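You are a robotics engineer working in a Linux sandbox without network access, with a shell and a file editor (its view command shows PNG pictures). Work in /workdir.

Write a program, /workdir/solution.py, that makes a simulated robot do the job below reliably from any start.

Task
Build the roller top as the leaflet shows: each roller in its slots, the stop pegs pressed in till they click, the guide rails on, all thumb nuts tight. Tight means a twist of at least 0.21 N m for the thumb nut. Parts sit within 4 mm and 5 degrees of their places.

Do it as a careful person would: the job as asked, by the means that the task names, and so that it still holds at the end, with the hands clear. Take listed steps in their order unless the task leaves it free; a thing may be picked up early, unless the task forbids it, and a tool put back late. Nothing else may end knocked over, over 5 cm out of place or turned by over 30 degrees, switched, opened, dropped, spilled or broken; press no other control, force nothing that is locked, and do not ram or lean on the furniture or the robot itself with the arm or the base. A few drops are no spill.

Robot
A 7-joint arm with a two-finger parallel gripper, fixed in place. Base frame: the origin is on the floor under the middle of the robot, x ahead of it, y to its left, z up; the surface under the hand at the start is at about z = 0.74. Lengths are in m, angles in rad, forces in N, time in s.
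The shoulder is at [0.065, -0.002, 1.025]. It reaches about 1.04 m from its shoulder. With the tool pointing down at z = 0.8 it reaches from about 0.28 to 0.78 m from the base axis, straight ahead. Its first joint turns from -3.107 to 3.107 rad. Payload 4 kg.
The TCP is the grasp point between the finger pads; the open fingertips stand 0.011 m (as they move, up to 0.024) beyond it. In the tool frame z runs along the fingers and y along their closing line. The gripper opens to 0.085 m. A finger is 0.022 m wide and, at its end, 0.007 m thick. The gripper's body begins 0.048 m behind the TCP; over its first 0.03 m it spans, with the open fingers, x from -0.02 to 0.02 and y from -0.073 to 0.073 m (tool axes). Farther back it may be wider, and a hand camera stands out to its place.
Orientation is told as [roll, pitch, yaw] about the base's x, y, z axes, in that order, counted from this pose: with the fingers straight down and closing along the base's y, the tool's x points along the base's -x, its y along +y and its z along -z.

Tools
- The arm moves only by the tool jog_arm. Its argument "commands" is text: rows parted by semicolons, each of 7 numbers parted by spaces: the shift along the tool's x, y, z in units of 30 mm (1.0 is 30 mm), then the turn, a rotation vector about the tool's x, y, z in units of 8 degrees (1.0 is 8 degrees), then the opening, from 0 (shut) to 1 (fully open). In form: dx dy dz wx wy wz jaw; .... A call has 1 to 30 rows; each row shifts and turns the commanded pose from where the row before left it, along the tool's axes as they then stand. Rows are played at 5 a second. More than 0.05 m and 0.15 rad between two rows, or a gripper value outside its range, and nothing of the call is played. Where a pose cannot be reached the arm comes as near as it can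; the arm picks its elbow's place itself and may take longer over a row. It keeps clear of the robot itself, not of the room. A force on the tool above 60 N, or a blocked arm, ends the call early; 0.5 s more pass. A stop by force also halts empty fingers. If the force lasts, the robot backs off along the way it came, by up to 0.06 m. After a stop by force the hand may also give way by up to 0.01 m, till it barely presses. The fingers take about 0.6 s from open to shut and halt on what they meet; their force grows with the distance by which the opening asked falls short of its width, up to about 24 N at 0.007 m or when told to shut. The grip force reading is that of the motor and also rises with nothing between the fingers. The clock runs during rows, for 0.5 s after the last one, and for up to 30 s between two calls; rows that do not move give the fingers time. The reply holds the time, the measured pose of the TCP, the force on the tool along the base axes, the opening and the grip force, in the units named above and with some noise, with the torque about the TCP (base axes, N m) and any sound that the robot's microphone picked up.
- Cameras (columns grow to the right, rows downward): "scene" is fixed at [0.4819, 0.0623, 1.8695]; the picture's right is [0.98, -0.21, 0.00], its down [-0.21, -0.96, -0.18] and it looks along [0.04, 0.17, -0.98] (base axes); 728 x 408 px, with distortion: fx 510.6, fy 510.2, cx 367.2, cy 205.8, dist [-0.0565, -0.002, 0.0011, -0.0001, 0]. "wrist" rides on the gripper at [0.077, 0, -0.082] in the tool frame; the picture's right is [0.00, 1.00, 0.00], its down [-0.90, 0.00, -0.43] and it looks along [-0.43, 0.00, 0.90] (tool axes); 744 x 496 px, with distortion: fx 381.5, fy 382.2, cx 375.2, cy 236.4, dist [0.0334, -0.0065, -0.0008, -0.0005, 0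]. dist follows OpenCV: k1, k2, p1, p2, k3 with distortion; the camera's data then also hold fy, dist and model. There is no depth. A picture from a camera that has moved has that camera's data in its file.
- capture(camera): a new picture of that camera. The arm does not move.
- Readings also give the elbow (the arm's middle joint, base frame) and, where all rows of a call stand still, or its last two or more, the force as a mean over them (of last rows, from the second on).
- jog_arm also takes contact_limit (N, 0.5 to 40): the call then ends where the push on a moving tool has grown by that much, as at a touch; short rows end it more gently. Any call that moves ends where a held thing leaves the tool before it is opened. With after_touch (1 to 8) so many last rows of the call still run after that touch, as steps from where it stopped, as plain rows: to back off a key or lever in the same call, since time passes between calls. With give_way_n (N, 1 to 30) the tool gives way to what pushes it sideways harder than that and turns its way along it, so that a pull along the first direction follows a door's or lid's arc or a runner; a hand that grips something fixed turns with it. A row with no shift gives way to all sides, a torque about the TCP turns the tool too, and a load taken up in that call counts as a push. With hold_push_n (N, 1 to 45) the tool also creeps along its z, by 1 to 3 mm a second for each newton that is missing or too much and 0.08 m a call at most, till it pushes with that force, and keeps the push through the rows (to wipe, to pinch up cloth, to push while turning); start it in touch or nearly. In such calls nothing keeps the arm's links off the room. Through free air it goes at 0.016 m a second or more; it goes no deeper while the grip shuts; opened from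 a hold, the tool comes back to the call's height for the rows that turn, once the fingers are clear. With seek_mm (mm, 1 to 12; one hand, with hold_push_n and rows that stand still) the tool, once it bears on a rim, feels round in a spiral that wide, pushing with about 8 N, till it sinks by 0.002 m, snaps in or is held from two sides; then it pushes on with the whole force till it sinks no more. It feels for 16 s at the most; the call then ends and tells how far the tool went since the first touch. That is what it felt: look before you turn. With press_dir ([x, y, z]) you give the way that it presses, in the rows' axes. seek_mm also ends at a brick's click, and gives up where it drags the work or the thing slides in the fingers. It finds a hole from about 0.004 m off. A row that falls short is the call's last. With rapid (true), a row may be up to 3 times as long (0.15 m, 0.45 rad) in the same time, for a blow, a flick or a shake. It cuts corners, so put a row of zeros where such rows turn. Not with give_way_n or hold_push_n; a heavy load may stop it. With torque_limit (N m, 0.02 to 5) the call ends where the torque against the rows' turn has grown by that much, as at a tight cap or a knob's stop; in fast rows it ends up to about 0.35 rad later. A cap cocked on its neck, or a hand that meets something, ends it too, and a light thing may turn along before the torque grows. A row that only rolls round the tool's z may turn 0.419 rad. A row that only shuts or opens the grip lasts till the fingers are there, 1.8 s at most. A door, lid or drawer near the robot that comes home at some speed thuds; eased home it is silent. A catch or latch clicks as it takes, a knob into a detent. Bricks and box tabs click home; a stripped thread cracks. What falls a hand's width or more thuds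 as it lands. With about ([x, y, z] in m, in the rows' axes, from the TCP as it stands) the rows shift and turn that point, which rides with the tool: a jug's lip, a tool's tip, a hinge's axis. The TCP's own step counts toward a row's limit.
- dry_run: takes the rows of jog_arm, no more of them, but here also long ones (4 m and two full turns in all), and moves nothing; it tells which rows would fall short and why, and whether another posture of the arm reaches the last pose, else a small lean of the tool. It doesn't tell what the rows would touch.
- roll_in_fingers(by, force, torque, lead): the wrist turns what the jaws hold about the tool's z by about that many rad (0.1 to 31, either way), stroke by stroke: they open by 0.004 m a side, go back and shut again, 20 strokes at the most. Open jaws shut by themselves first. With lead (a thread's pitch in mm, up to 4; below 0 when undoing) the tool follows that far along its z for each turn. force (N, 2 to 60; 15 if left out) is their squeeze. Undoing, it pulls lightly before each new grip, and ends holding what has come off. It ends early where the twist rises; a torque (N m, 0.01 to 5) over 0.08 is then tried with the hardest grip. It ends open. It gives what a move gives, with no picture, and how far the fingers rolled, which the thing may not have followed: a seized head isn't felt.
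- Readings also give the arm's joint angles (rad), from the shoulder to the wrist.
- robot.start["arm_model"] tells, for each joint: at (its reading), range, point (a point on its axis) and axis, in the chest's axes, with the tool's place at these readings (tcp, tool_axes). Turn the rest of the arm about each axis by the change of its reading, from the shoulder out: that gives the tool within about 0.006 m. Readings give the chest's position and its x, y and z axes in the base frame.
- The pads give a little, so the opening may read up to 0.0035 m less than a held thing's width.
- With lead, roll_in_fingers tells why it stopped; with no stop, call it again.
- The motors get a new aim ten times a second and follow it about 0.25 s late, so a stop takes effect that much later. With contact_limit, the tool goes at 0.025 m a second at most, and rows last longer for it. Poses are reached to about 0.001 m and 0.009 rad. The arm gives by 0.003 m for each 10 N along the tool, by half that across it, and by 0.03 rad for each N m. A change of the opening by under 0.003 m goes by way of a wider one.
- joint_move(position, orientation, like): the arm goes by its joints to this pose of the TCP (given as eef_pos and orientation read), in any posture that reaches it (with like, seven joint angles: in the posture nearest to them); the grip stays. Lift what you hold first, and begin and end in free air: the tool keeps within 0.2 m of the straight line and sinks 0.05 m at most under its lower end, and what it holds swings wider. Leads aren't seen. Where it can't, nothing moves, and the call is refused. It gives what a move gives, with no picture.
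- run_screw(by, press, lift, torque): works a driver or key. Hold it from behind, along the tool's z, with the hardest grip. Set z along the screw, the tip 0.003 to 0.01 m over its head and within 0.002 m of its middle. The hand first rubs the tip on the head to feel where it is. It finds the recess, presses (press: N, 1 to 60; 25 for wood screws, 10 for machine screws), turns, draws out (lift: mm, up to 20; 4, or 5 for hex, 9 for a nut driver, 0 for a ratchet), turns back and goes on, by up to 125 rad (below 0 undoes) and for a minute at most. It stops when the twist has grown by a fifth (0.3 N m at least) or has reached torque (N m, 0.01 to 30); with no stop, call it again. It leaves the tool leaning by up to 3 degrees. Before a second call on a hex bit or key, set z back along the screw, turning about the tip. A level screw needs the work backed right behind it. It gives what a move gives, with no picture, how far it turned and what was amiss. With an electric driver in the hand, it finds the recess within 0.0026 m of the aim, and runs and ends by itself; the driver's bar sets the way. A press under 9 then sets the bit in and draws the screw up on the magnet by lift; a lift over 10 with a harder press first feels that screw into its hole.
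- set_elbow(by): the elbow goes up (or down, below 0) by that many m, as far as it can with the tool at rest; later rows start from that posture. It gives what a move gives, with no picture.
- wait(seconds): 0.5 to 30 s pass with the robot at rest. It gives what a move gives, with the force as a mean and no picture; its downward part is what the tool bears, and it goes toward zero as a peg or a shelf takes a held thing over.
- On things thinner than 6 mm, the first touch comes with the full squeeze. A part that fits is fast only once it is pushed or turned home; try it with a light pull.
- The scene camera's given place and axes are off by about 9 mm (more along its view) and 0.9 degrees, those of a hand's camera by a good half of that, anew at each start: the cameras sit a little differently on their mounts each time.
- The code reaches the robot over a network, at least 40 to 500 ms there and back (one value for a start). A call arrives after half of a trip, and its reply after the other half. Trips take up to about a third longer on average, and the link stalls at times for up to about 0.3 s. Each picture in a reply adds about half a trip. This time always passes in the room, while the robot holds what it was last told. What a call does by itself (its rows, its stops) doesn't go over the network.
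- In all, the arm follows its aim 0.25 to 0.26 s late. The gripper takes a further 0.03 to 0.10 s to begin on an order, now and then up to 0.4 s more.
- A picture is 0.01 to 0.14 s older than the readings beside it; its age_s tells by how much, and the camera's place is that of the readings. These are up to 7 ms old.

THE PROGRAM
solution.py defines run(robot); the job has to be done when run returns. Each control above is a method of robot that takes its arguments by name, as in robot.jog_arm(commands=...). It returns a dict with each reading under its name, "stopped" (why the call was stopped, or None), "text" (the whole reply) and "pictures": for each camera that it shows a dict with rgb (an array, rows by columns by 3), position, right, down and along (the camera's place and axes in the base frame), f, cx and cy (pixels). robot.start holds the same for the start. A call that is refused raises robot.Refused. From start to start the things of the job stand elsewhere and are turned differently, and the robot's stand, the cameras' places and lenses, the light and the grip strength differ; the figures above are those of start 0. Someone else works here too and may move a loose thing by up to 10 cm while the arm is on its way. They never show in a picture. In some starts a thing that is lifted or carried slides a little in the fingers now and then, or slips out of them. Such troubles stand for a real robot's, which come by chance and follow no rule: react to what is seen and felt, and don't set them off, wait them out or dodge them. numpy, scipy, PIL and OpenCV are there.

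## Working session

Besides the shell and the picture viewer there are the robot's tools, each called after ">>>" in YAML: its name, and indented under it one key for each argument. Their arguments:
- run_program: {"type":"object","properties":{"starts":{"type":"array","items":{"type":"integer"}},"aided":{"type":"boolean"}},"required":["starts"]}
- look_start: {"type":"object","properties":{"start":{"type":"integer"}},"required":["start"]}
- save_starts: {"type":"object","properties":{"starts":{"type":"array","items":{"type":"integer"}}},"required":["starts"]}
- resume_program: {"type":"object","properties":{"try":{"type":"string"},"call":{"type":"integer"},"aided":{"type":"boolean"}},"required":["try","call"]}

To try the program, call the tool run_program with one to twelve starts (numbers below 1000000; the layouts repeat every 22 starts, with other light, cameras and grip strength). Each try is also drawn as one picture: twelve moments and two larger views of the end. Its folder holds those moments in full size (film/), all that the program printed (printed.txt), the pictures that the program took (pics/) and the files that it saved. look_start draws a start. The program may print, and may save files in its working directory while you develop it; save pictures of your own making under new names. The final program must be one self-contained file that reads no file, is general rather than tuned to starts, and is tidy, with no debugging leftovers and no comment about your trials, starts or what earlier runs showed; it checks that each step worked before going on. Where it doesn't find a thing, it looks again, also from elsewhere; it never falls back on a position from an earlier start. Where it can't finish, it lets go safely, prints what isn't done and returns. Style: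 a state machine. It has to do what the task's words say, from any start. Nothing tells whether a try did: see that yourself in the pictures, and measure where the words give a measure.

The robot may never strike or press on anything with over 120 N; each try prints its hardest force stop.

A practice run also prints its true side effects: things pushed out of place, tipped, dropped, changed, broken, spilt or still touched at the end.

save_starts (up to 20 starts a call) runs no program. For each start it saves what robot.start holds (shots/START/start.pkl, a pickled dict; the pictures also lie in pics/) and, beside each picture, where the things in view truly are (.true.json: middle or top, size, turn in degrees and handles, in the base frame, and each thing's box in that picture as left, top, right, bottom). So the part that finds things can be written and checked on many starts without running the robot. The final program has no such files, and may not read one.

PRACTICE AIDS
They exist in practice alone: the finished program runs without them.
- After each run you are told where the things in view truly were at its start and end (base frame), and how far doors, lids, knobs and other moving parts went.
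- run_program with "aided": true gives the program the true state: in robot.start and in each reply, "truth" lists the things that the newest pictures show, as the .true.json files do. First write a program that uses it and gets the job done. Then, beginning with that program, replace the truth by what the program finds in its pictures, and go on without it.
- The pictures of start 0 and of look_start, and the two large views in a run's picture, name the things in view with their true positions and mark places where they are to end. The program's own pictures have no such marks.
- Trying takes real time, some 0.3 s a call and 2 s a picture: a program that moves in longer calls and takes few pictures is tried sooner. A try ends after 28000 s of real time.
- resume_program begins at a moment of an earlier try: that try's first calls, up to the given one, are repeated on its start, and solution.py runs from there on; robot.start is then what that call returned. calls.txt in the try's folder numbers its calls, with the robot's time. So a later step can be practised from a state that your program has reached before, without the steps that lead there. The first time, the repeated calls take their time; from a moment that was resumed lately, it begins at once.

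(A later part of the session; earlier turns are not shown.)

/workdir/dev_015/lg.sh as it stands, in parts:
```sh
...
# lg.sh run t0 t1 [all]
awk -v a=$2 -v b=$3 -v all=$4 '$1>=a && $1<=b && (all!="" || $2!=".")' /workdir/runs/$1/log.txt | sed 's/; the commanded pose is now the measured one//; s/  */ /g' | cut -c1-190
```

>>> run_program:
  starts: [122,133,134,135,136,137,138,139,140,141,142,143]
  aided: true

```text
start 122: the program ran to its end; ended at 1186 s after 392 calls; force stops 0; side effects: none; picture: runs/017_start122/film.png
truly, at the start (base frame, m): roller frame middle [0.503, 0.388, 0.77], turned -38.0 degrees; plain roller middle [0.213, 0.714, 0.76], turned -28.0 degrees; plain roller middle [0.318, 0.657, 0.76], turned -28.0 degrees; plain roller middle [0.668, 0.21, 0.76], turned -33.0 degrees; brake roller middle [0.371, 0.628, 0.76], turned -28.0 degrees; plain roller middle [0.768, 0.144, 0.76], turned -33.0 degrees; plain roller middle [0.266, 0.686, 0.76], turned -28.0 degrees; brake roller middle [0.718, 0.177, 0.76], turned -33.0 degrees; guide rail middle [0.331, 0.281, 0.748], turned 130.0 degrees; guide rail middle [0.365, 0.32, 0.748], turned -45.0 degrees; thumb nut middle [0.145, 0.572, 0.748], turned 61.0 degrees; thumb nut middle [0.238, 0.493, 0.748], turned 15.0 degrees; thumb nut middle [0.112, 0.531, 0.748], turned 5.0 degrees; thumb nut middle [0.156, 0.446, 0.748], turned 100.0 degrees; stop peg middle [0.527, 0.073, 0.765], turned 2.0 degrees; stop peg middle [0.493, 0.159, 0.765], turned -91.0 degrees
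truly, at the end (base frame, m): roller frame middle [0.503, 0.388, 0.77], turned -38.0 degrees; plain roller middle [0.384, 0.48, 0.764], turned -38.0 degrees; plain roller middle [0.453, 0.425, 0.764], turned -37.0 degrees; plain roller middle [0.522, 0.372, 0.764], turned -38.0 degrees; brake roller middle [0.487, 0.398, 0.764], turned -38.0 degrees; plain roller middle [0.558, 0.345, 0.764], turned -38.0 degrees; plain roller middle [0.418, 0.452, 0.764], turned -38.0 degrees; brake roller middle [0.593, 0.317, 0.764], turned -38.0 degrees; guide rail middle [0.331, 0.281, 0.748], turned 130.0 degrees; guide rail middle [0.365, 0.32, 0.748], turned -45.0 degrees; thumb nut middle [0.145, 0.572, 0.748], turned 61.0 degrees; thumb nut middle [0.238, 0.493, 0.748], turned 15.0 degrees; thumb nut middle [0.112, 0.531, 0.748], turned 5.0 degrees; thumb nut middle [0.156, 0.446, 0.748], turned 100.0 degrees; stop peg middle [0.527, 0.073, 0.765], turned 2.0 degrees; stop peg middle [0.493, 0.159, 0.765], turned -91.0 degrees
INSPECT: the plain roller does not sit in slot 1
CHOOSE: no plain roller is found within reach
CHOOSE: no plain roller is found within reach
CHOOSE: no plain roller is found within reach
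CHOOSE: no plain roller is found within reach
CHOOSE: no plain roller is found within reach
CHOOSE: no plain roller is found within reach
CHOOSE: no plain roller is found within reach
CHOOSE: no plain roller is found within reach
CHOOSE: no plain roller is found within reach
CHOOSE: no plain roller is found within reach
Not done: the plain roller for slot 1, the stop peg for the left hole, the guide rail for the left wall, the thumb nut for the front left stud, the thumb nut for the rear left stud, the stop peg for the right hole, the guide rail for the right wall, the thumb nut for the front right stud, the thumb nut for the rear right stud

start 133: the program ran to its end; ended at 1480 s after 491 calls; force stops 0; side effects: none; picture: runs/017_start133/film.png
truly, at the start (base frame, m): roller frame middle [0.461, -0.448, 0.77], turned -132.0 degrees; plain roller middle [0.77, -0.147, 0.76], turned -133.0 degrees; plain roller middle [0.688, -0.234, 0.76], turned -133.0 degrees; plain roller middle [0.244, -0.595, 0.76], turned -124.0 degrees; brake roller middle [0.647, -0.278, 0.76], turned -133.0 degrees; plain roller middle [0.177, -0.694, 0.76], turned -124.0 degrees; plain roller middle [0.729, -0.191, 0.76], turned -133.0 degrees; brake roller middle [0.21, -0.645, 0.76], turned -124.0 degrees; guide rail middle [0.324, -0.296, 0.748], turned -135.0 degrees; guide rail middle [0.356, -0.345, 0.748], turned -134.0 degrees; thumb nut middle [0.499, -0.176, 0.748], turned 100.0 degrees; thumb nut middle [0.626, -0.07, 0.748], turned -105.0 degrees; thumb nut middle [0.504, -0.053, 0.748], turned -28.0 degrees; thumb nut middle [0.583, -0.17, 0.748], turned 73.0 degrees; stop peg middle [0.147, -0.434, 0.765], turned 43.0 degrees; stop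 peg middle [0.307, -0.748, 0.765], turned -31.0 degrees
truly, at the end (base frame, m): roller frame middle [0.461, -0.448, 0.77], turned -132.0 degrees; plain roller middle [0.563, -0.337, 0.764], turned -132.0 degrees; plain roller middle [0.503, -0.402, 0.764], turned -133.0 degrees; plain roller middle [0.444, -0.466, 0.764], turned -132.0 degrees; brake roller middle [0.384, -0.533, 0.764], turned -132.0 degrees; plain roller middle [0.413, -0.499, 0.764], turned -132.0 degrees; plain roller middle [0.532, -0.369, 0.764], turned -132.0 degrees; brake roller middle [0.474, -0.435, 0.764], turned -132.0 degrees; guide rail middle [0.515, -0.496, 0.782], turned -132.0 degrees; guide rail middle [0.407, -0.399, 0.782], turned -132.0 degrees; thumb nut middle [0.321, -0.493, 0.798], turned 12.0 degrees; thumb nut middle [0.428, -0.591, 0.798], turned 152.0 degrees; thumb nut middle [0.494, -0.304, 0.798], turned -88.0 degrees; thumb nut middle [0.601, -0.402, 0.798], turned 28.0 degrees; stop peg middle [0.334, -0.545, 0.777], turned 61.0 degrees; stop peg middle [0.375, -0.583, 0.777], turned -14.0 degrees
PICK: the thumb nut is not where it was
CHOOSE: no thumb nut is found within reach
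CHOOSE: no thumb nut is found within reach
CHOOSE: no thumb nut is found within reach
CHOOSE: no thumb nut is found within reach
CHOOSE: no thumb nut is found within reach
CHOOSE: no thumb nut is found within reach
CHOOSE: no thumb nut is found within reach
PICK: the thumb nut is not where it was
The roller top is built.

start 134: the program ran to its end; ended at 941 s after 368 calls; force stops 0; side effects: none; picture: runs/017_start134/film.png
truly, at the start (base frame, m): roller frame middle [0.567, 0.22, 0.77], turned -47.0 degrees; plain roller middle [0.264, 0.564, 0.76], turned -43.0 degrees; plain roller middle [0.353, 0.482, 0.76], turned -43.0 degrees; plain roller middle [0.749, 0.099, 0.76], turned -45.0 degrees; brake roller middle [0.397, 0.442, 0.76], turned -43.0 degrees; plain roller middle [0.834, 0.014, 0.76], turned -45.0 degrees; plain roller middle [0.309, 0.523, 0.76], turned -43.0 degrees; brake roller middle [0.792, 0.057, 0.76], turned -45.0 degrees; guide rail middle [0.387, 0.161, 0.748], turned -36.0 degrees; guide rail middle [0.478, 0.153, 0.748], turned -45.0 degrees; thumb nut middle [0.299, 0.349, 0.748], turned 100.0 degrees; thumb nut middle [0.183, 0.428, 0.748], turned 126.0 degrees; thumb nut middle [0.099, 0.372, 0.748], turned 47.0 degrees; thumb nut middle [0.253, 0.38, 0.748], turned 134.0 degrees; stop peg middle [0.757, -0.123, 0.765], turned 140.0 degrees; stop peg middle [0.759, -0.064, 0.765], turned 164.0 degrees
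truly, at the end (base frame, m): roller frame middle [0.567, 0.22, 0.77], turned -47.0 degrees; plain roller middle [0.464, 0.329, 0.764], turned -47.0 degrees; plain roller middle [0.524, 0.265, 0.764], turned -47.0 degrees; plain roller middle [0.494, 0.297, 0.764], turned -47.0 degrees; brake roller middle [0.645, 0.138, 0.764], turned -46.0 degrees; plain roller middle [0.616, 0.17, 0.764], turned -47.0 degrees; plain roller middle [0.584, 0.201, 0.764], turned -46.0 degrees; brake roller middle [0.554, 0.233, 0.764], turned -46.0 degrees; guide rail middle [0.62, 0.27, 0.782], turned -47.0 degrees; guide rail middle [0.514, 0.172, 0.782], turned -47.0 degrees; thumb nut middle [0.532, 0.363, 0.798], turned 39.0 degrees; thumb nut middle [0.708, 0.177, 0.798], turned 38.0 degrees; thumb nut middle [0.426, 0.264, 0.798], turned -44.0 degrees; thumb nut middle [0.602, 0.078, 0.798], turned 46.0 degrees; stop peg middle [0.696, 0.125, 0.777], turned 168.0 degrees; stop peg middle [0.655, 0.086, 0.777], turned 177.0 degrees
The roller top is built.

start 135: the program ran to its end; ended at 1101 s after 382 calls; force stops 0; side effects: none; picture: runs/017_start135/film.png
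truly, at the start (base frame, m): roller frame middle [0.547, 0.298, 0.77], turned -46.0 degrees; plain roller middle [0.245, 0.594, 0.76], turned -26.0 degrees; plain roller middle [0.353, 0.541, 0.76], turned -26.0 degrees; plain roller middle [0.771, 0.139, 0.76], turned -47.0 degrees; brake roller middle [0.407, 0.515, 0.76], turned -26.0 degrees; plain roller middle [0.853, 0.051, 0.76], turned -47.0 degrees; plain roller middle [0.299, 0.567, 0.76], turned -26.0 degrees; brake roller middle [0.812, 0.095, 0.76], turned -47.0 degrees; guide rail middle [0.457, 0.039, 0.748], turned -44.0 degrees; guide rail middle [0.333, 0.274, 0.748], turned 140.0 degrees; thumb nut middle [0.319, 0.37, 0.748], turned -62.0 degrees; thumb nut middle [0.172, 0.487, 0.748], turned -19.0 degrees; thumb nut middle [0.133, 0.435, 0.748], turned -38.0 degrees; thumb nut middle [0.221, 0.461, 0.748], turned -147.0 degrees; stop peg middle [0.464, 0.128, 0.765], turned -44.0 degrees; stop peg middle [0.649, 0.103, 0.765], turned -130.0 degrees
truly, at the end (base frame, m): roller frame middle [0.546, 0.298, 0.77], turned -46.0 degrees; plain roller middle [0.441, 0.405, 0.764], turned -46.0 degrees; plain roller middle [0.563, 0.279, 0.764], turned -46.0 degrees; plain roller middle [0.596, 0.248, 0.764], turned -46.0 degrees; brake roller middle [0.626, 0.215, 0.764], turned -46.0 degrees; plain roller middle [0.473, 0.375, 0.764], turned -46.0 degrees; plain roller middle [0.502, 0.342, 0.764], turned -46.0 degrees; brake roller middle [0.533, 0.31, 0.764], turned -46.0 degrees; guide rail middle [0.495, 0.247, 0.782], turned -46.0 degrees; guide rail middle [0.598, 0.349, 0.782], turned 134.0 degrees; thumb nut middle [0.584, 0.156, 0.798], turned -150.0 degrees; thumb nut middle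 [0.688, 0.257, 0.798], turned -106.0 degrees; thumb nut middle [0.405, 0.339, 0.798], turned -114.0 degrees; thumb nut middle [0.509, 0.44, 0.798], turned 137.0 degrees; stop peg middle [0.636, 0.165, 0.777], turned -45.0 degrees; stop peg middle [0.677, 0.204, 0.777], turned -117.0 degrees
The roller top is built.

start 136: the program ran to its end; ended at 980 s after 373 calls; force stops 0; side effects: none; picture: runs/017_start136/film.png
truly, at the start (base frame, m): roller frame middle [0.531, 0.355, 0.77], turned -54.0 degrees; plain roller middle [0.265, 0.681, 0.76], turned -56.0 degrees; plain roller middle [0.332, 0.582, 0.76], turned -56.0 degrees; plain roller middle [0.706, 0.172, 0.76], turned -65.0 degrees; brake roller middle [0.366, 0.532, 0.76], turned -56.0 degrees; plain roller middle [0.757, 0.064, 0.76], turned -65.0 degrees; plain roller middle [0.299, 0.632, 0.76], turned -56.0 degrees; brake roller middle [0.732, 0.118, 0.76], turned -65.0 degrees; guide rail middle [0.344, 0.216, 0.748], turned -49.0 degrees; guide rail middle [0.361, 0.265, 0.748], turned -45.0 degrees; thumb nut middle [0.133, 0.557, 0.748], turned -82.0 degrees; thumb nut middle [0.188, 0.727, 0.748], turned -100.0 degrees; thumb nut middle [0.276, 0.411, 0.748], turned 164.0 degrees; thumb nut middle [0.097, 0.483, 0.748], turned -77.0 degrees; stop peg middle [0.493, 0.01, 0.765], turned 174.0 degrees; stop peg middle [0.83, -0.029, 0.765], turned -121.0 degrees
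truly, at the end (base frame, m): roller frame middle [0.531, 0.354, 0.77], turned -54.0 degrees; plain roller middle [0.442, 0.475, 0.764], turned -54.0 degrees; plain roller middle [0.494, 0.405, 0.764], turned -54.0 degrees; plain roller middle [0.546, 0.334, 0.764], turned -53.0 degrees; brake roller middle [0.597, 0.261, 0.764], turned -54.0 degrees; plain roller middle [0.571, 0.297, 0.764], turned -54.0 degrees; plain roller middle [0.468, 0.441, 0.764], turned -54.0 degrees; brake roller middle [0.519, 0.369, 0.764], turned -54.0 degrees; guide rail middle [0.472, 0.312, 0.782], turned -54.0 degrees; guide rail middle [0.589, 0.398, 0.782], turned -54.0 degrees; thumb nut middle [0.514, 0.501, 0.798], turned -149.0 degrees; thumb nut middle [0.665, 0.294, 0.798], turned -176.0 degrees; thumb nut middle [0.548, 0.208, 0.798], turned 85.0 degrees; thumb nut middle [0.397, 0.415, 0.798], turned -122.0 degrees; stop peg middle [0.601, 0.21, 0.777], turned -164.0 degrees; stop peg middle [0.647, 0.243, 0.778], turned -100.0 degrees
The roller top is built.

start 137: the program ran to its end; ended at 1530 s after 523 calls; force stops 0; side effects: none; picture: runs/017_start137/film.png
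truly, at the start (base frame, m): roller frame middle [0.565, 0.25, 0.77], turned -49.0 degrees; plain roller middle [0.223, 0.508, 0.76], turned -31.0 degrees; plain roller middle [0.326, 0.446, 0.76], turned -31.0 degrees; plain roller middle [0.79, 0.087, 0.76], turned -66.0 degrees; brake roller middle [0.378, 0.415, 0.76], turned -31.0 degrees; plain roller middle [0.838, -0.023, 0.76], turned -66.0 degrees; plain roller middle [0.275, 0.477, 0.76], turned -31.0 degrees; brake roller middle [0.814, 0.032, 0.76], turned -66.0 degrees; guide rail middle [0.402, 0.076, 0.748], turned -45.0 degrees; guide rail middle [0.402, 0.118, 0.748], turned -45.0 degrees; thumb nut middle [0.341, 0.276, 0.748], turned -3.0 degrees; thumb nut middle [0.056, 0.471, 0.748], turned 100.0 degrees; thumb nut middle [0.365, 0.054, 0.748], turned -137.0 degrees; thumb nut middle [0.415, 0.204, 0.748], turned -78.0 degrees; stop peg middle [0.779, -0.16, 0.765], turned -168.0 degrees; stop peg middle [0.658, -0.197, 0.765], turned 118.0 degrees
truly, at the end (base frame, m): roller frame middle [0.565, 0.249, 0.77], turned -49.0 degrees; plain roller middle [0.465, 0.362, 0.764], turned -49.0 degrees; plain roller middle [0.581, 0.229, 0.764], turned -49.0 degrees; plain roller middle [0.612, 0.197, 0.764], turned -49.0 degrees; brake roller middle [0.64, 0.163, 0.764], turned -49.0 degrees; plain roller middle [0.495, 0.33, 0.764], turned -49.0 degrees; plain roller middle [0.525, 0.297, 0.764], turned -49.0 degrees; brake roller middle [0.554, 0.263, 0.764], turned -49.0 degrees; guide rail middle [0.51, 0.201, 0.782], turned -49.0 degrees; guide rail middle [0.619, 0.298, 0.782], turned -49.0 degrees; thumb nut middle [0.594, 0.105, 0.798], turned -82.0 degrees; thumb nut middle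 [0.703, 0.2, 0.798], turned -27.0 degrees; thumb nut middle [0.426, 0.298, 0.798], turned -140.0 degrees; thumb nut middle [0.535, 0.394, 0.798], turned -66.0 degrees; stop peg middle [0.689, 0.149, 0.777], turned -142.0 degrees; stop peg middle [0.647, 0.112, 0.777], turned 145.0 degrees
PICK: the fingers met something on their way to the guide rail
PICK: the fingers met something on their way to the guide rail
PICK: the fingers met something on their way to the guide rail
PICK: the fingers met something on their way to the guide rail
PICK: the fingers met something on their way to the guide rail
ALIGN: the arm was stopped: stopped in row 7: the held thing left the tool; the commanded pose is now the measured one
The roller top is built.

start 138: the program ran to its end; ended at 1157 s after 392 calls; force stops 0; side effects: none; picture: runs/017_start138/film.png
truly, at the start (base frame, m): roller frame middle [0.58, 0.315, 0.77], turned -38.0 degrees; plain roller middle [0.267, 0.584, 0.76], turned -32.0 degrees; plain roller middle [0.369, 0.52, 0.76], turned -32.0 degrees; plain roller middle [0.736, 0.118, 0.76], turned -34.0 degrees; brake roller middle [0.42, 0.488, 0.76], turned -32.0 degrees; plain roller middle [0.836, 0.051, 0.76], turned -34.0 degrees; plain roller middle [0.318, 0.552, 0.76], turned -32.0 degrees; brake roller middle [0.786, 0.085, 0.76], turned -34.0 degrees; guide rail middle [0.482, 0.037, 0.748], turned -45.0 degrees; guide rail middle [0.465, 0.202, 0.748], turned -42.0 degrees; thumb nut middle [0.202, 0.469, 0.748], turned -21.0 degrees; thumb nut middle [0.209, 0.683, 0.748], turned -138.0 degrees; thumb nut middle [0.092, 0.497, 0.748], turned 155.0 degrees; thumb nut middle [0.352, 0.236, 0.748], turned -137.0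 degrees; stop peg middle [0.667, 0.012, 0.765], turned 98.0 degrees; stop peg middle [0.515, 0.078, 0.765], turned 178.0 degrees
truly, at the end (base frame, m): roller frame middle [0.579, 0.315, 0.77], turned -38.0 degrees; plain roller middle [0.461, 0.407, 0.764], turned -38.0 degrees; plain roller middle [0.53, 0.353, 0.764], turned -38.0 degrees; plain roller middle [0.495, 0.38, 0.764], turned -38.0 degrees; brake roller middle [0.669, 0.245, 0.764], turned -38.0 degrees; plain roller middle [0.635, 0.273, 0.764], turned -38.0 degrees; plain roller middle [0.599, 0.299, 0.764], turned -38.0 degrees; brake roller middle [0.566, 0.326, 0.764], turned -38.0 degrees; guide rail middle [0.535, 0.259, 0.782], turned -38.0 degrees; guide rail middle [0.624, 0.372, 0.782], turned -38.0 degrees; thumb nut middle [0.434, 0.336, 0.798], turned -112.0 degrees; thumb nut middle [0.636, 0.179, 0.798], turned 121.0 degrees; thumb nut middle [0.523, 0.451, 0.798], turned 64.0 degrees; thumb nut middle [0.725, 0.293, 0.798], turned 169.0 degrees; stop peg middle [0.721, 0.24, 0.777], turned 120.0 degrees; stop peg middle [0.687, 0.196, 0.777], turned -174.0 degrees
PLACE: the plain roller did not go into slot 2
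PICK: the thumb nut is not where it was
The roller top is built.

start 139: the program ran to its end; ended at 1010 s after 389 calls; force stops 0; side effects: none; picture: runs/017_start139/film.png
truly, at the start (base frame, m): roller frame middle [0.481, 0.283, 0.77], turned -47.0 degrees; plain roller middle [0.194, 0.627, 0.76], turned -60.0 degrees; plain roller middle [0.254, 0.523, 0.76], turned -60.0 degrees; plain roller middle [0.67, 0.152, 0.76], turned -46.0 degrees; brake roller middle [0.284, 0.471, 0.76], turned -60.0 degrees; plain roller middle [0.754, 0.066, 0.76], turned -46.0 degrees; plain roller middle [0.224, 0.575, 0.76], turned -60.0 degrees; brake roller middle [0.712, 0.109, 0.76], turned -46.0 degrees; guide rail middle [0.332, 0.166, 0.748], turned 132.0 degrees; guide rail middle [0.37, 0.19, 0.748], turned -45.0 degrees; thumb nut middle [0.074, 0.486, 0.748], turned -78.0 degrees; thumb nut middle [0.193, 0.373, 0.748], turned 87.0 degrees; thumb nut middle [0.112, 0.431, 0.748], turned 47.0 degrees; thumb nut middle [0.197, 0.225, 0.748], turned -26.0 degrees; stop peg middle [0.698, -0.101, 0.765], turned -20.0 degrees; stop peg middle [0.62, 0.043, 0.765], turned 45.0 degrees
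truly, at the end (base frame, m): roller frame middle [0.48, 0.282, 0.77], turned -47.0 degrees; plain roller middle [0.377, 0.392, 0.764], turned -47.0 degrees; plain roller middle [0.497, 0.263, 0.764], turned -47.0 degrees; plain roller middle [0.527, 0.231, 0.764], turned -47.0 degrees; brake roller middle [0.558, 0.199, 0.764], turned -47.0 degrees; plain roller middle [0.407, 0.359, 0.764], turned -47.0 degrees; plain roller middle [0.437, 0.327, 0.764], turned -47.0 degrees; brake roller middle [0.467, 0.295, 0.764], turned -47.0 degrees; guide rail middle [0.427, 0.233, 0.782], turned 133.0 degrees; guide rail middle [0.533, 0.331, 0.782], turned -47.0 degrees; thumb nut middle [0.62, 0.239, 0.798], turned 175.0 degrees; thumb nut middle [0.515, 0.14, 0.798], turned -20.0 degrees; thumb nut middle [0.445, 0.425, 0.798], turned -13.0 degrees; thumb nut middle [0.34, 0.326, 0.798], turned -84.0 degrees; stop peg middle [0.608, 0.186, 0.777], turned 8.0 degrees; stop peg middle [0.568, 0.148, 0.777], turned 58.0 degrees
The roller top is built.

start 140: the program ran to its end; ended at 993 s after 390 calls; force stops 0; side effects: none; picture: runs/017_start140/film.png
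truly, at the start (base frame, m): roller frame middle [0.543, 0.362, 0.77], turned -36.0 degrees; plain roller middle [0.233, 0.69, 0.76], turned -45.0 degrees; plain roller middle [0.318, 0.606, 0.76], turned -45.0 degrees; plain roller middle [0.771, 0.197, 0.76], turned -13.0 degrees; brake roller middle [0.361, 0.563, 0.76], turned -45.0 degrees; plain roller middle [0.888, 0.17, 0.76], turned -13.0 degrees; plain roller middle [0.276, 0.648, 0.76], turned -45.0 degrees; brake roller middle [0.83, 0.184, 0.76], turned -13.0 degrees; guide rail middle [0.411, 0.202, 0.748], turned -44.0 degrees; guide rail middle [0.449, 0.266, 0.748], turned -46.0 degrees; thumb nut middle [0.095, 0.53, 0.748], turned 159.0 degrees; thumb nut middle [0.024, 0.574, 0.748], turned -47.0 degrees; thumb nut middle [0.134, 0.615, 0.748], turned -126.0 degrees; thumb nut middle [0.143, 0.492, 0.748], turned 49.0 degrees; stop peg middle [0.723, -0.015, 0.765], turned -135.0 degrees; stop peg middle [0.764, 0.056, 0.765], turned -150.0 degrees
truly, at the end (base frame, m): roller frame middle [0.543, 0.362, 0.77], turned -36.0 degrees; plain roller middle [0.421, 0.45, 0.764], turned -36.0 degrees; plain roller middle [0.492, 0.399, 0.764], turned -36.0 degrees; plain roller middle [0.599, 0.32, 0.764], turned -36.0 degrees; brake roller middle [0.634, 0.293, 0.764], turned -36.0 degrees; plain roller middle [0.458, 0.426, 0.764], turned -36.0 degrees; plain roller middle [0.562, 0.345, 0.764], turned -36.0 degrees; brake roller middle [0.529, 0.373, 0.764], turned -36.0 degrees; guide rail middle [0.586, 0.421, 0.782], turned -36.0 degrees; guide rail middle [0.499, 0.303, 0.782], turned -36.0 degrees; thumb nut middle [0.396, 0.379, 0.798], turned 80.0 degrees; thumb nut middle [0.603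, 0.227, 0.798], turned -169.0 degrees; thumb nut middle [0.482, 0.496, 0.798], turned 174.0 degrees; thumb nut middle [0.689, 0.344, 0.798], turned -70.0 degrees; stop peg middle [0.653, 0.246, 0.777], turned -110.0 degrees; stop peg middle [0.686, 0.291, 0.777], turned -126.0 degrees
PLACE: the brake roller did not go into slot 7
The roller top is built.

start 141: the program ran to its end; ended at 1117 s after 383 calls; force stops 0; side effects: none; picture: runs/017_start141/film.png
truly, at the start (base frame, m): roller frame middle [0.549, 0.379, 0.77], turned -43.0 degrees; plain roller middle [0.263, 0.717, 0.76], turned -50.0 degrees; plain roller middle [0.34, 0.626, 0.76], turned -50.0 degrees; plain roller middle [0.743, 0.225, 0.76], turned -42.0 degrees; brake roller middle [0.379, 0.58, 0.76], turned -50.0 degrees; plain roller middle [0.832, 0.145, 0.76], turned -42.0 degrees; plain roller middle [0.302, 0.671, 0.76], turned -50.0 degrees; brake roller middle [0.787, 0.185, 0.76], turned -42.0 degrees; guide rail middle [0.448, 0.15, 0.748], turned 139.0 degrees; guide rail middle [0.41, 0.303, 0.748], turned -52.0 degrees; thumb nut middle [0.04, 0.597, 0.748], turned 117.0 degrees; thumb nut middle [0.257, 0.446, 0.748], turned -123.0 degrees; thumb nut middle [0.217, 0.374, 0.748], turned 114.0 degrees; thumb nut middle [0.165, 0.503, 0.748], turned 20.0 degrees; stop peg middle [0.553, 0.146, 0.765], turned -118.0 degrees; stop peg middle [0.691, 0.08, 0.765], turned -153.0 degrees
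truly, at the end (base frame, m): roller frame middle [0.548, 0.379, 0.77], turned -43.0 degrees; plain roller middle [0.47, 0.451, 0.764], turned -42.0 degrees; plain roller middle [0.568, 0.361, 0.764], turned -43.0 degrees; plain roller middle [0.601, 0.332, 0.764], turned -42.0 degrees; brake roller middle [0.632, 0.3, 0.764], turned -42.0 degrees; plain roller middle [0.438, 0.481, 0.764], turned -43.0 degrees; plain roller middle [0.502, 0.42, 0.764], turned -42.0 degrees; brake roller middle [0.535, 0.391, 0.764], turned -42.0 degrees; guide rail middle [0.5, 0.325, 0.782], turned 137.0 degrees; guide rail middle [0.598, 0.432, 0.782], turned -42.0 degrees; thumb nut middle [0.503, 0.519, 0.798], turned 51.0 degrees; thumb nut middle [0.405, 0.412, 0.798], turned -160.0 degrees; thumb nut middle [0.692, 0.346, 0.798], turned 60.0 degrees; thumb nut middle [0.594, 0.239, 0.798], turned -74.0 degrees; stop peg middle [0.646, 0.251, 0.777], turned -115.0 degrees; stop peg middle [0.684, 0.293, 0.777], turned -135.0 degrees
PLACE: the plain roller did not go into slot 5
The roller top is built.

start 142: the program ran to its end; ended at 1074 s after 420 calls; force stops 0; side effects: none; picture: runs/017_start142/film.png
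truly, at the start (base frame, m): roller frame middle [0.522, 0.41, 0.77], turned -36.0 degrees; plain roller middle [0.238, 0.736, 0.76], turned -38.0 degrees; plain roller middle [0.333, 0.663, 0.76], turned -38.0 degrees; plain roller middle [0.734, 0.228, 0.76], turned -43.0 degrees; brake roller middle [0.38, 0.626, 0.76], turned -38.0 degrees; plain roller middle [0.823, 0.147, 0.76], turned -43.0 degrees; plain roller middle [0.286, 0.7, 0.76], turned -38.0 degrees; brake roller middle [0.778, 0.188, 0.76], turned -43.0 degrees; guide rail middle [0.372, 0.258, 0.748], turned -44.0 degrees; guide rail middle [0.406, 0.305, 0.748], turned -44.0 degrees; thumb nut middle [0.22, 0.544, 0.748], turned -12.0 degrees; thumb nut middle [0.097, 0.532, 0.748], turned -145.0 degrees; thumb nut middle [0.088, 0.597, 0.748], turned 5.0 degrees; thumb nut middle [0.212, 0.473, 0.748], turned 0.0 degrees; stop peg middle [0.73, 0.034, 0.765], turned -30.0 degrees; stop peg middle [0.509, 0.083, 0.765], turned 44.0 degrees
truly, at the end (base frame, m): roller frame middle [0.521, 0.41, 0.77], turned -36.0 degrees; plain roller middle [0.399, 0.497, 0.764], turned -36.0 degrees; plain roller middle [0.471, 0.445, 0.764], turned -36.0 degrees; plain roller middle [0.543, 0.395, 0.764], turned -36.0 degrees; brake roller middle [0.614, 0.343, 0.764], turned -36.0 degrees; plain roller middle [0.435, 0.472, 0.764], turned -36.0 degrees; plain roller middle [0.58, 0.37, 0.764], turned -36.0 degrees; brake roller middle [0.507, 0.42, 0.764], turned -36.0 degrees; guide rail middle [0.564, 0.469, 0.782], turned -36.0 degrees; guide rail middle [0.479, 0.351, 0.782], turned -36.0 degrees; thumb nut middle [0.583, 0.276, 0.798], turned -88.0 degrees; thumb nut middle [0.375, 0.425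, 0.798], turned 151.0 degrees; thumb nut middle [0.46, 0.543, 0.798], turned -57.0 degrees; thumb nut middle [0.668, 0.394, 0.798], turned -60.0 degrees; stop peg middle [0.666, 0.34, 0.777], turned -6.0 degrees; stop peg middle [0.633, 0.295, 0.777], turned 52.0 degrees
CALIBRATE: the roller frame is not where it was
CALIBRATE: the roller frame is not where it was
CALIBRATE: the roller frame is not where it was
The roller top is built.

start 143: the program ran to its end; ended at 958 s after 385 calls; force stops 0; side effects: none; picture: runs/017_start143/film.png
truly, at the start (base frame, m): roller frame middle [0.562, 0.231, 0.77], turned -53.0 degrees; plain roller middle [0.252, 0.54, 0.76], turned -45.0 degrees; plain roller middle [0.337, 0.456, 0.76], turned -45.0 degrees; plain roller middle [0.767, 0.049, 0.76], turned -29.0 degrees; brake roller middle [0.379, 0.413, 0.76], turned -45.0 degrees; plain roller middle [0.871, -0.01, 0.76], turned -29.0 degrees; plain roller middle [0.294, 0.498, 0.76], turned -45.0 degrees; brake roller middle [0.819, 0.02, 0.76], turned -29.0 degrees; guide rail middle [0.412, 0.077, 0.748], turned -44.0 degrees; guide rail middle [0.435, 0.132, 0.748], turned -41.0 degrees; thumb nut middle [0.25, 0.363, 0.748], turned 74.0 degrees; thumb nut middle [0.121, 0.451, 0.748], turned 173.0 degrees; thumb nut middle [0.231, 0.229, 0.748], turned 47.0 degrees; thumb nut middle [0.294, 0.282, 0.748], turned 159.0 degrees; stop peg middle [0.577, -0.034, 0.765], turned 132.0 degrees; stop peg middle [0.738, -0.136, 0.765], turned 135.0 degrees
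truly, at the end (base frame, m): roller frame middle [0.562, 0.23, 0.77], turned -53.0 degrees; plain roller middle [0.472, 0.351, 0.764], turned -53.0 degrees; plain roller middle [0.577, 0.209, 0.764], turned -53.0 degrees; plain roller middle [0.603, 0.174, 0.764], turned -53.0 degrees; brake roller middle [0.63, 0.139, 0.764], turned -53.0 degrees; plain roller middle [0.498, 0.315, 0.764], turned -53.0 degrees; plain roller middle [0.524, 0.28, 0.764], turned -53.0 degrees; brake roller middle [0.552, 0.245, 0.764], turned -53.0 degrees; guide rail middle [0.503, 0.187, 0.782], turned -53.0 degrees; guide rail middle [0.62, 0.275, 0.782], turned -53.0 degrees; thumb nut middle [0.543, 0.376, 0.798], turned 23.0 degrees; thumb nut middle [0.696, 0.171, 0.798], turned 77.0 degrees; thumb nut middle [0.427, 0.289, 0.798], turned -3.0 degrees; thumb nut middle [0.58, 0.084, 0.798], turned 81.0 degrees; stop peg middle [0.634, 0.087, 0.777], turned 154.0 degrees; stop peg middle [0.679, 0.12, 0.777], turned 157.0 degrees
PLACE: the plain roller did not go into slot 2
The roller top is built.
```

```bash
cd /workdir && grep "seat \|unfolded" runs/017_start122/log.txt | cut -c1-150; echo; grep " cal \|calibrated\|frame?" runs/017_start142/log.txt | cut -c1-120 | head -24; for s in 138 140 141 143; do N=$(grep -n "TROUBLE.*did not go" runs/017_start$s/log.txt | head -1 | cut -d: -f1); echo $s; sed -n $((N-9)),$((N+12))p runs/017_start$s/log.txt | sed 's/  */ /g; s/stopped in row.*/STOP/; s/ T \[.*\] o/ o/' | grep -v "picture\|==" | cut -c1-150; done
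```

```text
   0.0 unfolded (2.26 -0.73 1.52 1.69 0.731 1.51 2.34) (0.023 0.29 -0.047 1.57 0.016 1.28 -0.016) time_s: 7.9
 129.6 seat slot 4 0.9241 146 0.8587 [-1.35 -1.18 0.2624 1.90 -1.47 -1.09]
 129.6 seat slot 7 0.9032 168 1.00 [-0.8323 -1.41 -1.23 4.45 -3.46 5.26]
 282.1 seat slot 1 0.515 86 0.9027 [-0.7917 0.8902 -0.2624 3.81 -2.95 -1.50]

   9.1 frame? ((0.6047 257) (0.8284 333))
  14.4 cal 0.8832 121
  18.5 cal 0.3733 81
  23.7 cal 0.3693 65
  27.1 cal 0.8085 152
  35.2 frame? ((0.6042 261) (0.818 346))
  40.8 cal 0.8841 122
  44.8 cal 0.3692 79
  50.1 cal 0.3721 64
  53.7 cal 0.8245 155
  59.5 frame? ((0.593 255) (0.8152 344))
  64.2 cal 0.8986 124
  68.2 cal 0.4259 92
  73.4 cal 0.3779 65
  76.8 cal 0.8449 158
  84.4 frame? ((0.5953 256) (0.8132 344))
  89.6 cal 0.8768 121
  93.7 cal 0.8295 146
  99.0 cal 0.7366 137
 102.6 cal 0.827 153
 102.6 calibrated 0.8022 [-5.99 -8.14 14.90 0.17 -2.09 -2.62] [0.5219 0.4098 0.74] -0.6225
138
 184.4 . [0.495 0.379 0.8427] e [-0.6 -0.9 -0.6 -3.60 0.3 1.50] F [-0.2 -0 -1.00] o 0.0276 43.10 
 184.4 held True 0.8036 45 [0.1401 0.1471 -0.4314 0.0057 -2.94 10.05] (true-est [-0.5 -0.3 -0.8] -38.00 90)
 184.4 held False 0.7857 44 [0.2203 0.1448 -0.5518 0.052 -1.02 9.98] (true-est [-0.5 -0.4 -0.9] -38.00 90)
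 184.4 frame (0.8633 0.8669 0.8669) 240 [0.6266 0.0737 -0 -0 -0 -0.0471]
 187.8 . [0.4957 0.3791 0.7918] e [-0.3 -0.9 -1.10 -0.6 -5.80 -1.50] F [0.9 1.10 -1.70] o 0.0276 42.70 
 190.0 . {'contact_limit': 3.5} [0.4953 0.3795 0.7798] e [-0.6 -0.3 13.20 -2.10 -3.20 -1.20] F [0.7 1.80 -2.10] o 0.0276 43.20 STOP
 190.0 gap True 4.90
 190.0 TROUBLE the plain roller did not go into slot 2
 192.7 . {'contact_limit': 8} [0.4955 0.379 0.8208] e [0.2 -0.5 1.00 -0 -0 2.00] F [-0.2 0.5 -0.4] o 0.0276 43.10 
 195.1 . [0.4967 0.3793 0.8432] e [0.7 -0.7 0.3 0.1 5.00 0.5] F [-0 0.1 -1.00] o 0.0276 43.10 
 195.1 held True 0.8036 45 [0.0775 -0.0259 -0.1333 -0.0034 1.12 -0.6715] (true-est [-1.20 -0.8 -0.4] -38.00 90)
 195.1 held False 0.7857 44 [0.1197 -0.0225 -0.1992 -0.0017 2.28 -0.9648] (true-est [-1.20 -0.8 -0.5] -38.00 90)
 195.1 frame (0.7544 0.7518 0.7544) 212 [-0.0452 -0.2302 -0 -0 -0 -0.5141]
 198.4 . [0.4969 0.3792 0.7934] e [0.9 -0.5 0.6 1.00 4.30 1.60] F [0.1 -0.3 -1.20] o 0.0276 42.80 
 201.1 . {'contact_limit': 3.5} [0.4963 0.3794 0.7748] e [0.1 -0.2 7.90 0.7 3.20 -2.80] F [-1.00 -0.1 0] o 0.0276 42.90 STOP
 201.1 gap True 0.03264
140
 106.1 . [0.6347 0.297 0.844] e [-0.5 1.80 -0.5 -3.20 -2.60 3.90] F [0.1 -0.2 -0.8] o 0.0277 25.60 
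 106.1 held True 0.9538 62 [0.4085 0.0997 0.1902 0.0122 3.87 6.45] (true-est [-0.5 -0.4 0.7] -36.00 90)
 106.1 held False 0.9538 62 [0.4154 0.1003 0.2222 -0.0166 4.47 6.49] (true-est [-0.5 -0.5 0.8] -36.00 90)
 106.1 frame (0.8057 0.7986 0.8021) 228 [0.1153 -0.3203 -0 0 0 -0.0521]
 108.5 . [0.6355 0.2943 0.7943] e [0.5 -0.4 -0.4 -0 -4.90 -2.50] F [-0.7 0.2 -0.7] o 0.0277 25.30 
 110.3 . {'contact_limit': 3.5} [0.6357 0.2947 0.7845] e [0.6 0.1 15.90 -0 -3.70 -1.90] F [0.1 0 -0.8] o 0.0277 26.00 STOP
 110.3 gap True 7.76
 110.3 TROUBLE the brake roller did not go into slot 7
 112.7 . {'contact_limit': 8} [0.6359 0.2947 0.8248] e [0.2 0 0.3 0 0 0] F [-0.6 -0.2 -1.60] o 0.0277 26.20 
 114.7 . [0.6357 0.2948 0.8437] e [0.7 0.1 -1.00 1.10 1.70 -2.50] F [0 -0.2 -1.00] o 0.0277 25.50 
 114.7 held True 0.9385 61 [-0.0016 0.0079 0.0263 -0.0048 1.30 -0.7954] (true-est [-0.4 -0.3 0.1] -36.00 90)
 114.7 held False 0.9385 61 [0.002 0.0091 0.0271 -0.003 1.37 -0.8003] (true-est [-0.4 -0.3 0.1] -36.00 90)
 114.7 frame (0.8475 0.8475 0.8475) 239 [0.0263 0.1124 -0 0 -0 -0.3972]
 117.2 . [0.6345 0.296 0.7926] e [-0.5 1.20 -2.20 2.10 0.9 -1.30] F [0 -0.3 -2.20] o 0.0277 26.20 
 118.2 . [0.6348 0.2948 0.7955] e [-0.2 0 0.7 2.10 0.9 -1.30] F [-0.6 0 -0.8] o 0.0277 26.20 
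 120.6 . {'contact_limit': 3.5} [0.6344 0.2937 0.7764] e [-0.5 -1.10 7.50 3.80 0.3 6.00] F [-1.40 -0.5 0.2] o 0.0277 26.10 STOP
141
 275.6 . [0.5696 0.3638 0.8422] e [1.10 1.60 -0.9 -2.80 -0.1 -0.6] F [0.3 -0.2 -1.20] o 0.0278 30.20 
 275.6 held True 0.7586 44 [0.6135 0.202 0.2301 -0.0085 7.19 -2.90] (true-est [-0.5 -0.4 0.1] -42.00 90)
 275.6 held False 0.7586 44 [0.6234 0.2034 0.2349 -0.0077 7.75 -2.95] (true-est [-0.5 -0.4 0.1] -42.00 90)
 275.6 frame (0.7692 0.7692 0.7692) 490 [0.1171 -0.0276 -0 0 0 -0.0396]
 279.5 . [0.5673 0.3617 0.7922] e [-0.8 -0.2 -1.10 0.2 -0.1 2.30] F [1.90 0.6 -0.8] o 0.0278 30.90 
 281.1 . {'contact_limit': 3.5} [0.5678 0.361 0.789] e [-0.1 -0.9 21.90 0.1 -0.1 -0.2] F [0.8 1.20 -1.90] o 0.0278 30.50 STOP
 281.1 gap True 13.66
 281.1 TROUBLE the plain roller did not go into slot 5
 283.8 . {'contact_limit': 8} [0.5669 0.3612 0.8298] e [-0.9 0.2 0.8 -1.50 1.40 2.00] F [-0.7 0.1 -1.50] o 0.0278 30.50 
 285.9 . [0.5679 0.3609 0.8441] e [-0.2 -1.00 0.8 -1.30 1.20 2.30] F [-0.1 -0 -0.9] o 0.0278 30.70 
 285.9 held True 0.7414 43 [-0.0003 0.0173 -0.069 0.0043 -0.4616 0.8657] (true-est [-0.8 -0.4 0.2] -42.00 89)
 285.9 held False 0.7414 43 [0.0092 0.0161 -0.087 0.0051 -0.3709 0.944] (true-est [-0.8 -0.4 0.2] -42.00 89)
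 285.9 frame (0.778 0.778 0.778) 494 [0.0975 -0.0607 -0 0 0 -0.0007]
 289.7 . [0.5668 0.3622 0.7929] e [-1.30 0.3 -0.4 -0.2 0.2 1.50] F [0.6 0.5 -0.9] o 0.0278 30.60 
 291.0 . [0.5668 0.3621 0.7933] e [-1.30 0.2 0 -0.2 0.2 -0.5] F [-0.8 0.4 -0.3] o 0.0278 31.10 
 292.3 . [0.5678 0.3616 0.7934] e [-0.3 -0.3 0.1 -1.60 1.50 -0.5] F [0.1 0.3 -0.4] o 0.0278 30.70 
143
 141.9 . [0.4887 0.3096 0.8496] e [-0.6 0.4 1.20 5.70 2.10 3.00] F [-0.3 0.2 -0.9] o 0.028 29.10 
 141.9 held True 0.8085 38 [-0.0712 -0.0208 -0.2386 0.3802 -1.43 -1.25] (true-est [1.00 0.9 0.6] -53.00 90)
 141.9 held False 0.8667 39 [0.1079 -0.0151 -0.8618 0.5032 -8.19 -1.63] (true-est [1.10 1.00 0] -53.00 90)
 141.9 frame (0.8655 0.8655 0.8655) 148 [-0.1435 -0.487 -0 -0 -0 -0.3017]
 144.2 . [0.4902 0.3093 0.7986] e [0.9 0.5 0.4 4.50 3.00 -4.50] F [1.10 -0.2 -1.30] o 0.028 29.10 
 145.2 . {'contact_limit': 3.5} [0.4902 0.3097 0.7981] e [0.6 0.8 25.80 3.40 2.20 -1.40] F [-0.6 0.2 -1.10] o 0.028 28.70 STOP
 145.2 gap True 17.86
 145.2 TROUBLE the plain roller did not go into slot 2
 147.6 . {'contact_limit': 8} [0.4905 0.309 0.839] e [0.3 -0.7 0.9 0 0 0] F [0.6 0.1 -0.5] o 0.028 28.50 
 149.4 . [0.4894 0.3079 0.8495] e [0.1 -0.9 1.30 -4.00 -2.20 6.70] F [-0.2 0 -1.20] o 0.028 28.20 
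 149.4 held True 0.8298 39 [0.1374 0.0236 -0.2128 0.2617 1.54 -0.8573] (true-est [0.2 0.8 0.5] -53.00 90)
 149.4 held False 0.8444 38 [0.1013 0.0269 -0.6171 0.2181 5.89 -0.7253] (true-est [0.4 0.9 0.2] -53.00 90)
 149.4 frame (0.9064 0.9064 0.9181) 155 [0.151 0.3125 -0 -0 -0 1.50]
 151.7 . [0.4883 0.3089 0.7989] e [-1.10 -0.2 0.9 -3.30 -3.60 6.10] F [-0.7 1.00 -0.9] o 0.028 28.60 
 154.0 . {'contact_limit': 3.5} [0.4894 0.3087 0.7797] e [0.3 -0.3 7.50 -2.50 -2.70 2.60] F [-1.00 0.7 -0.1] o 0.028 28.60 STOP
 154.0 gap True -0.3044
```

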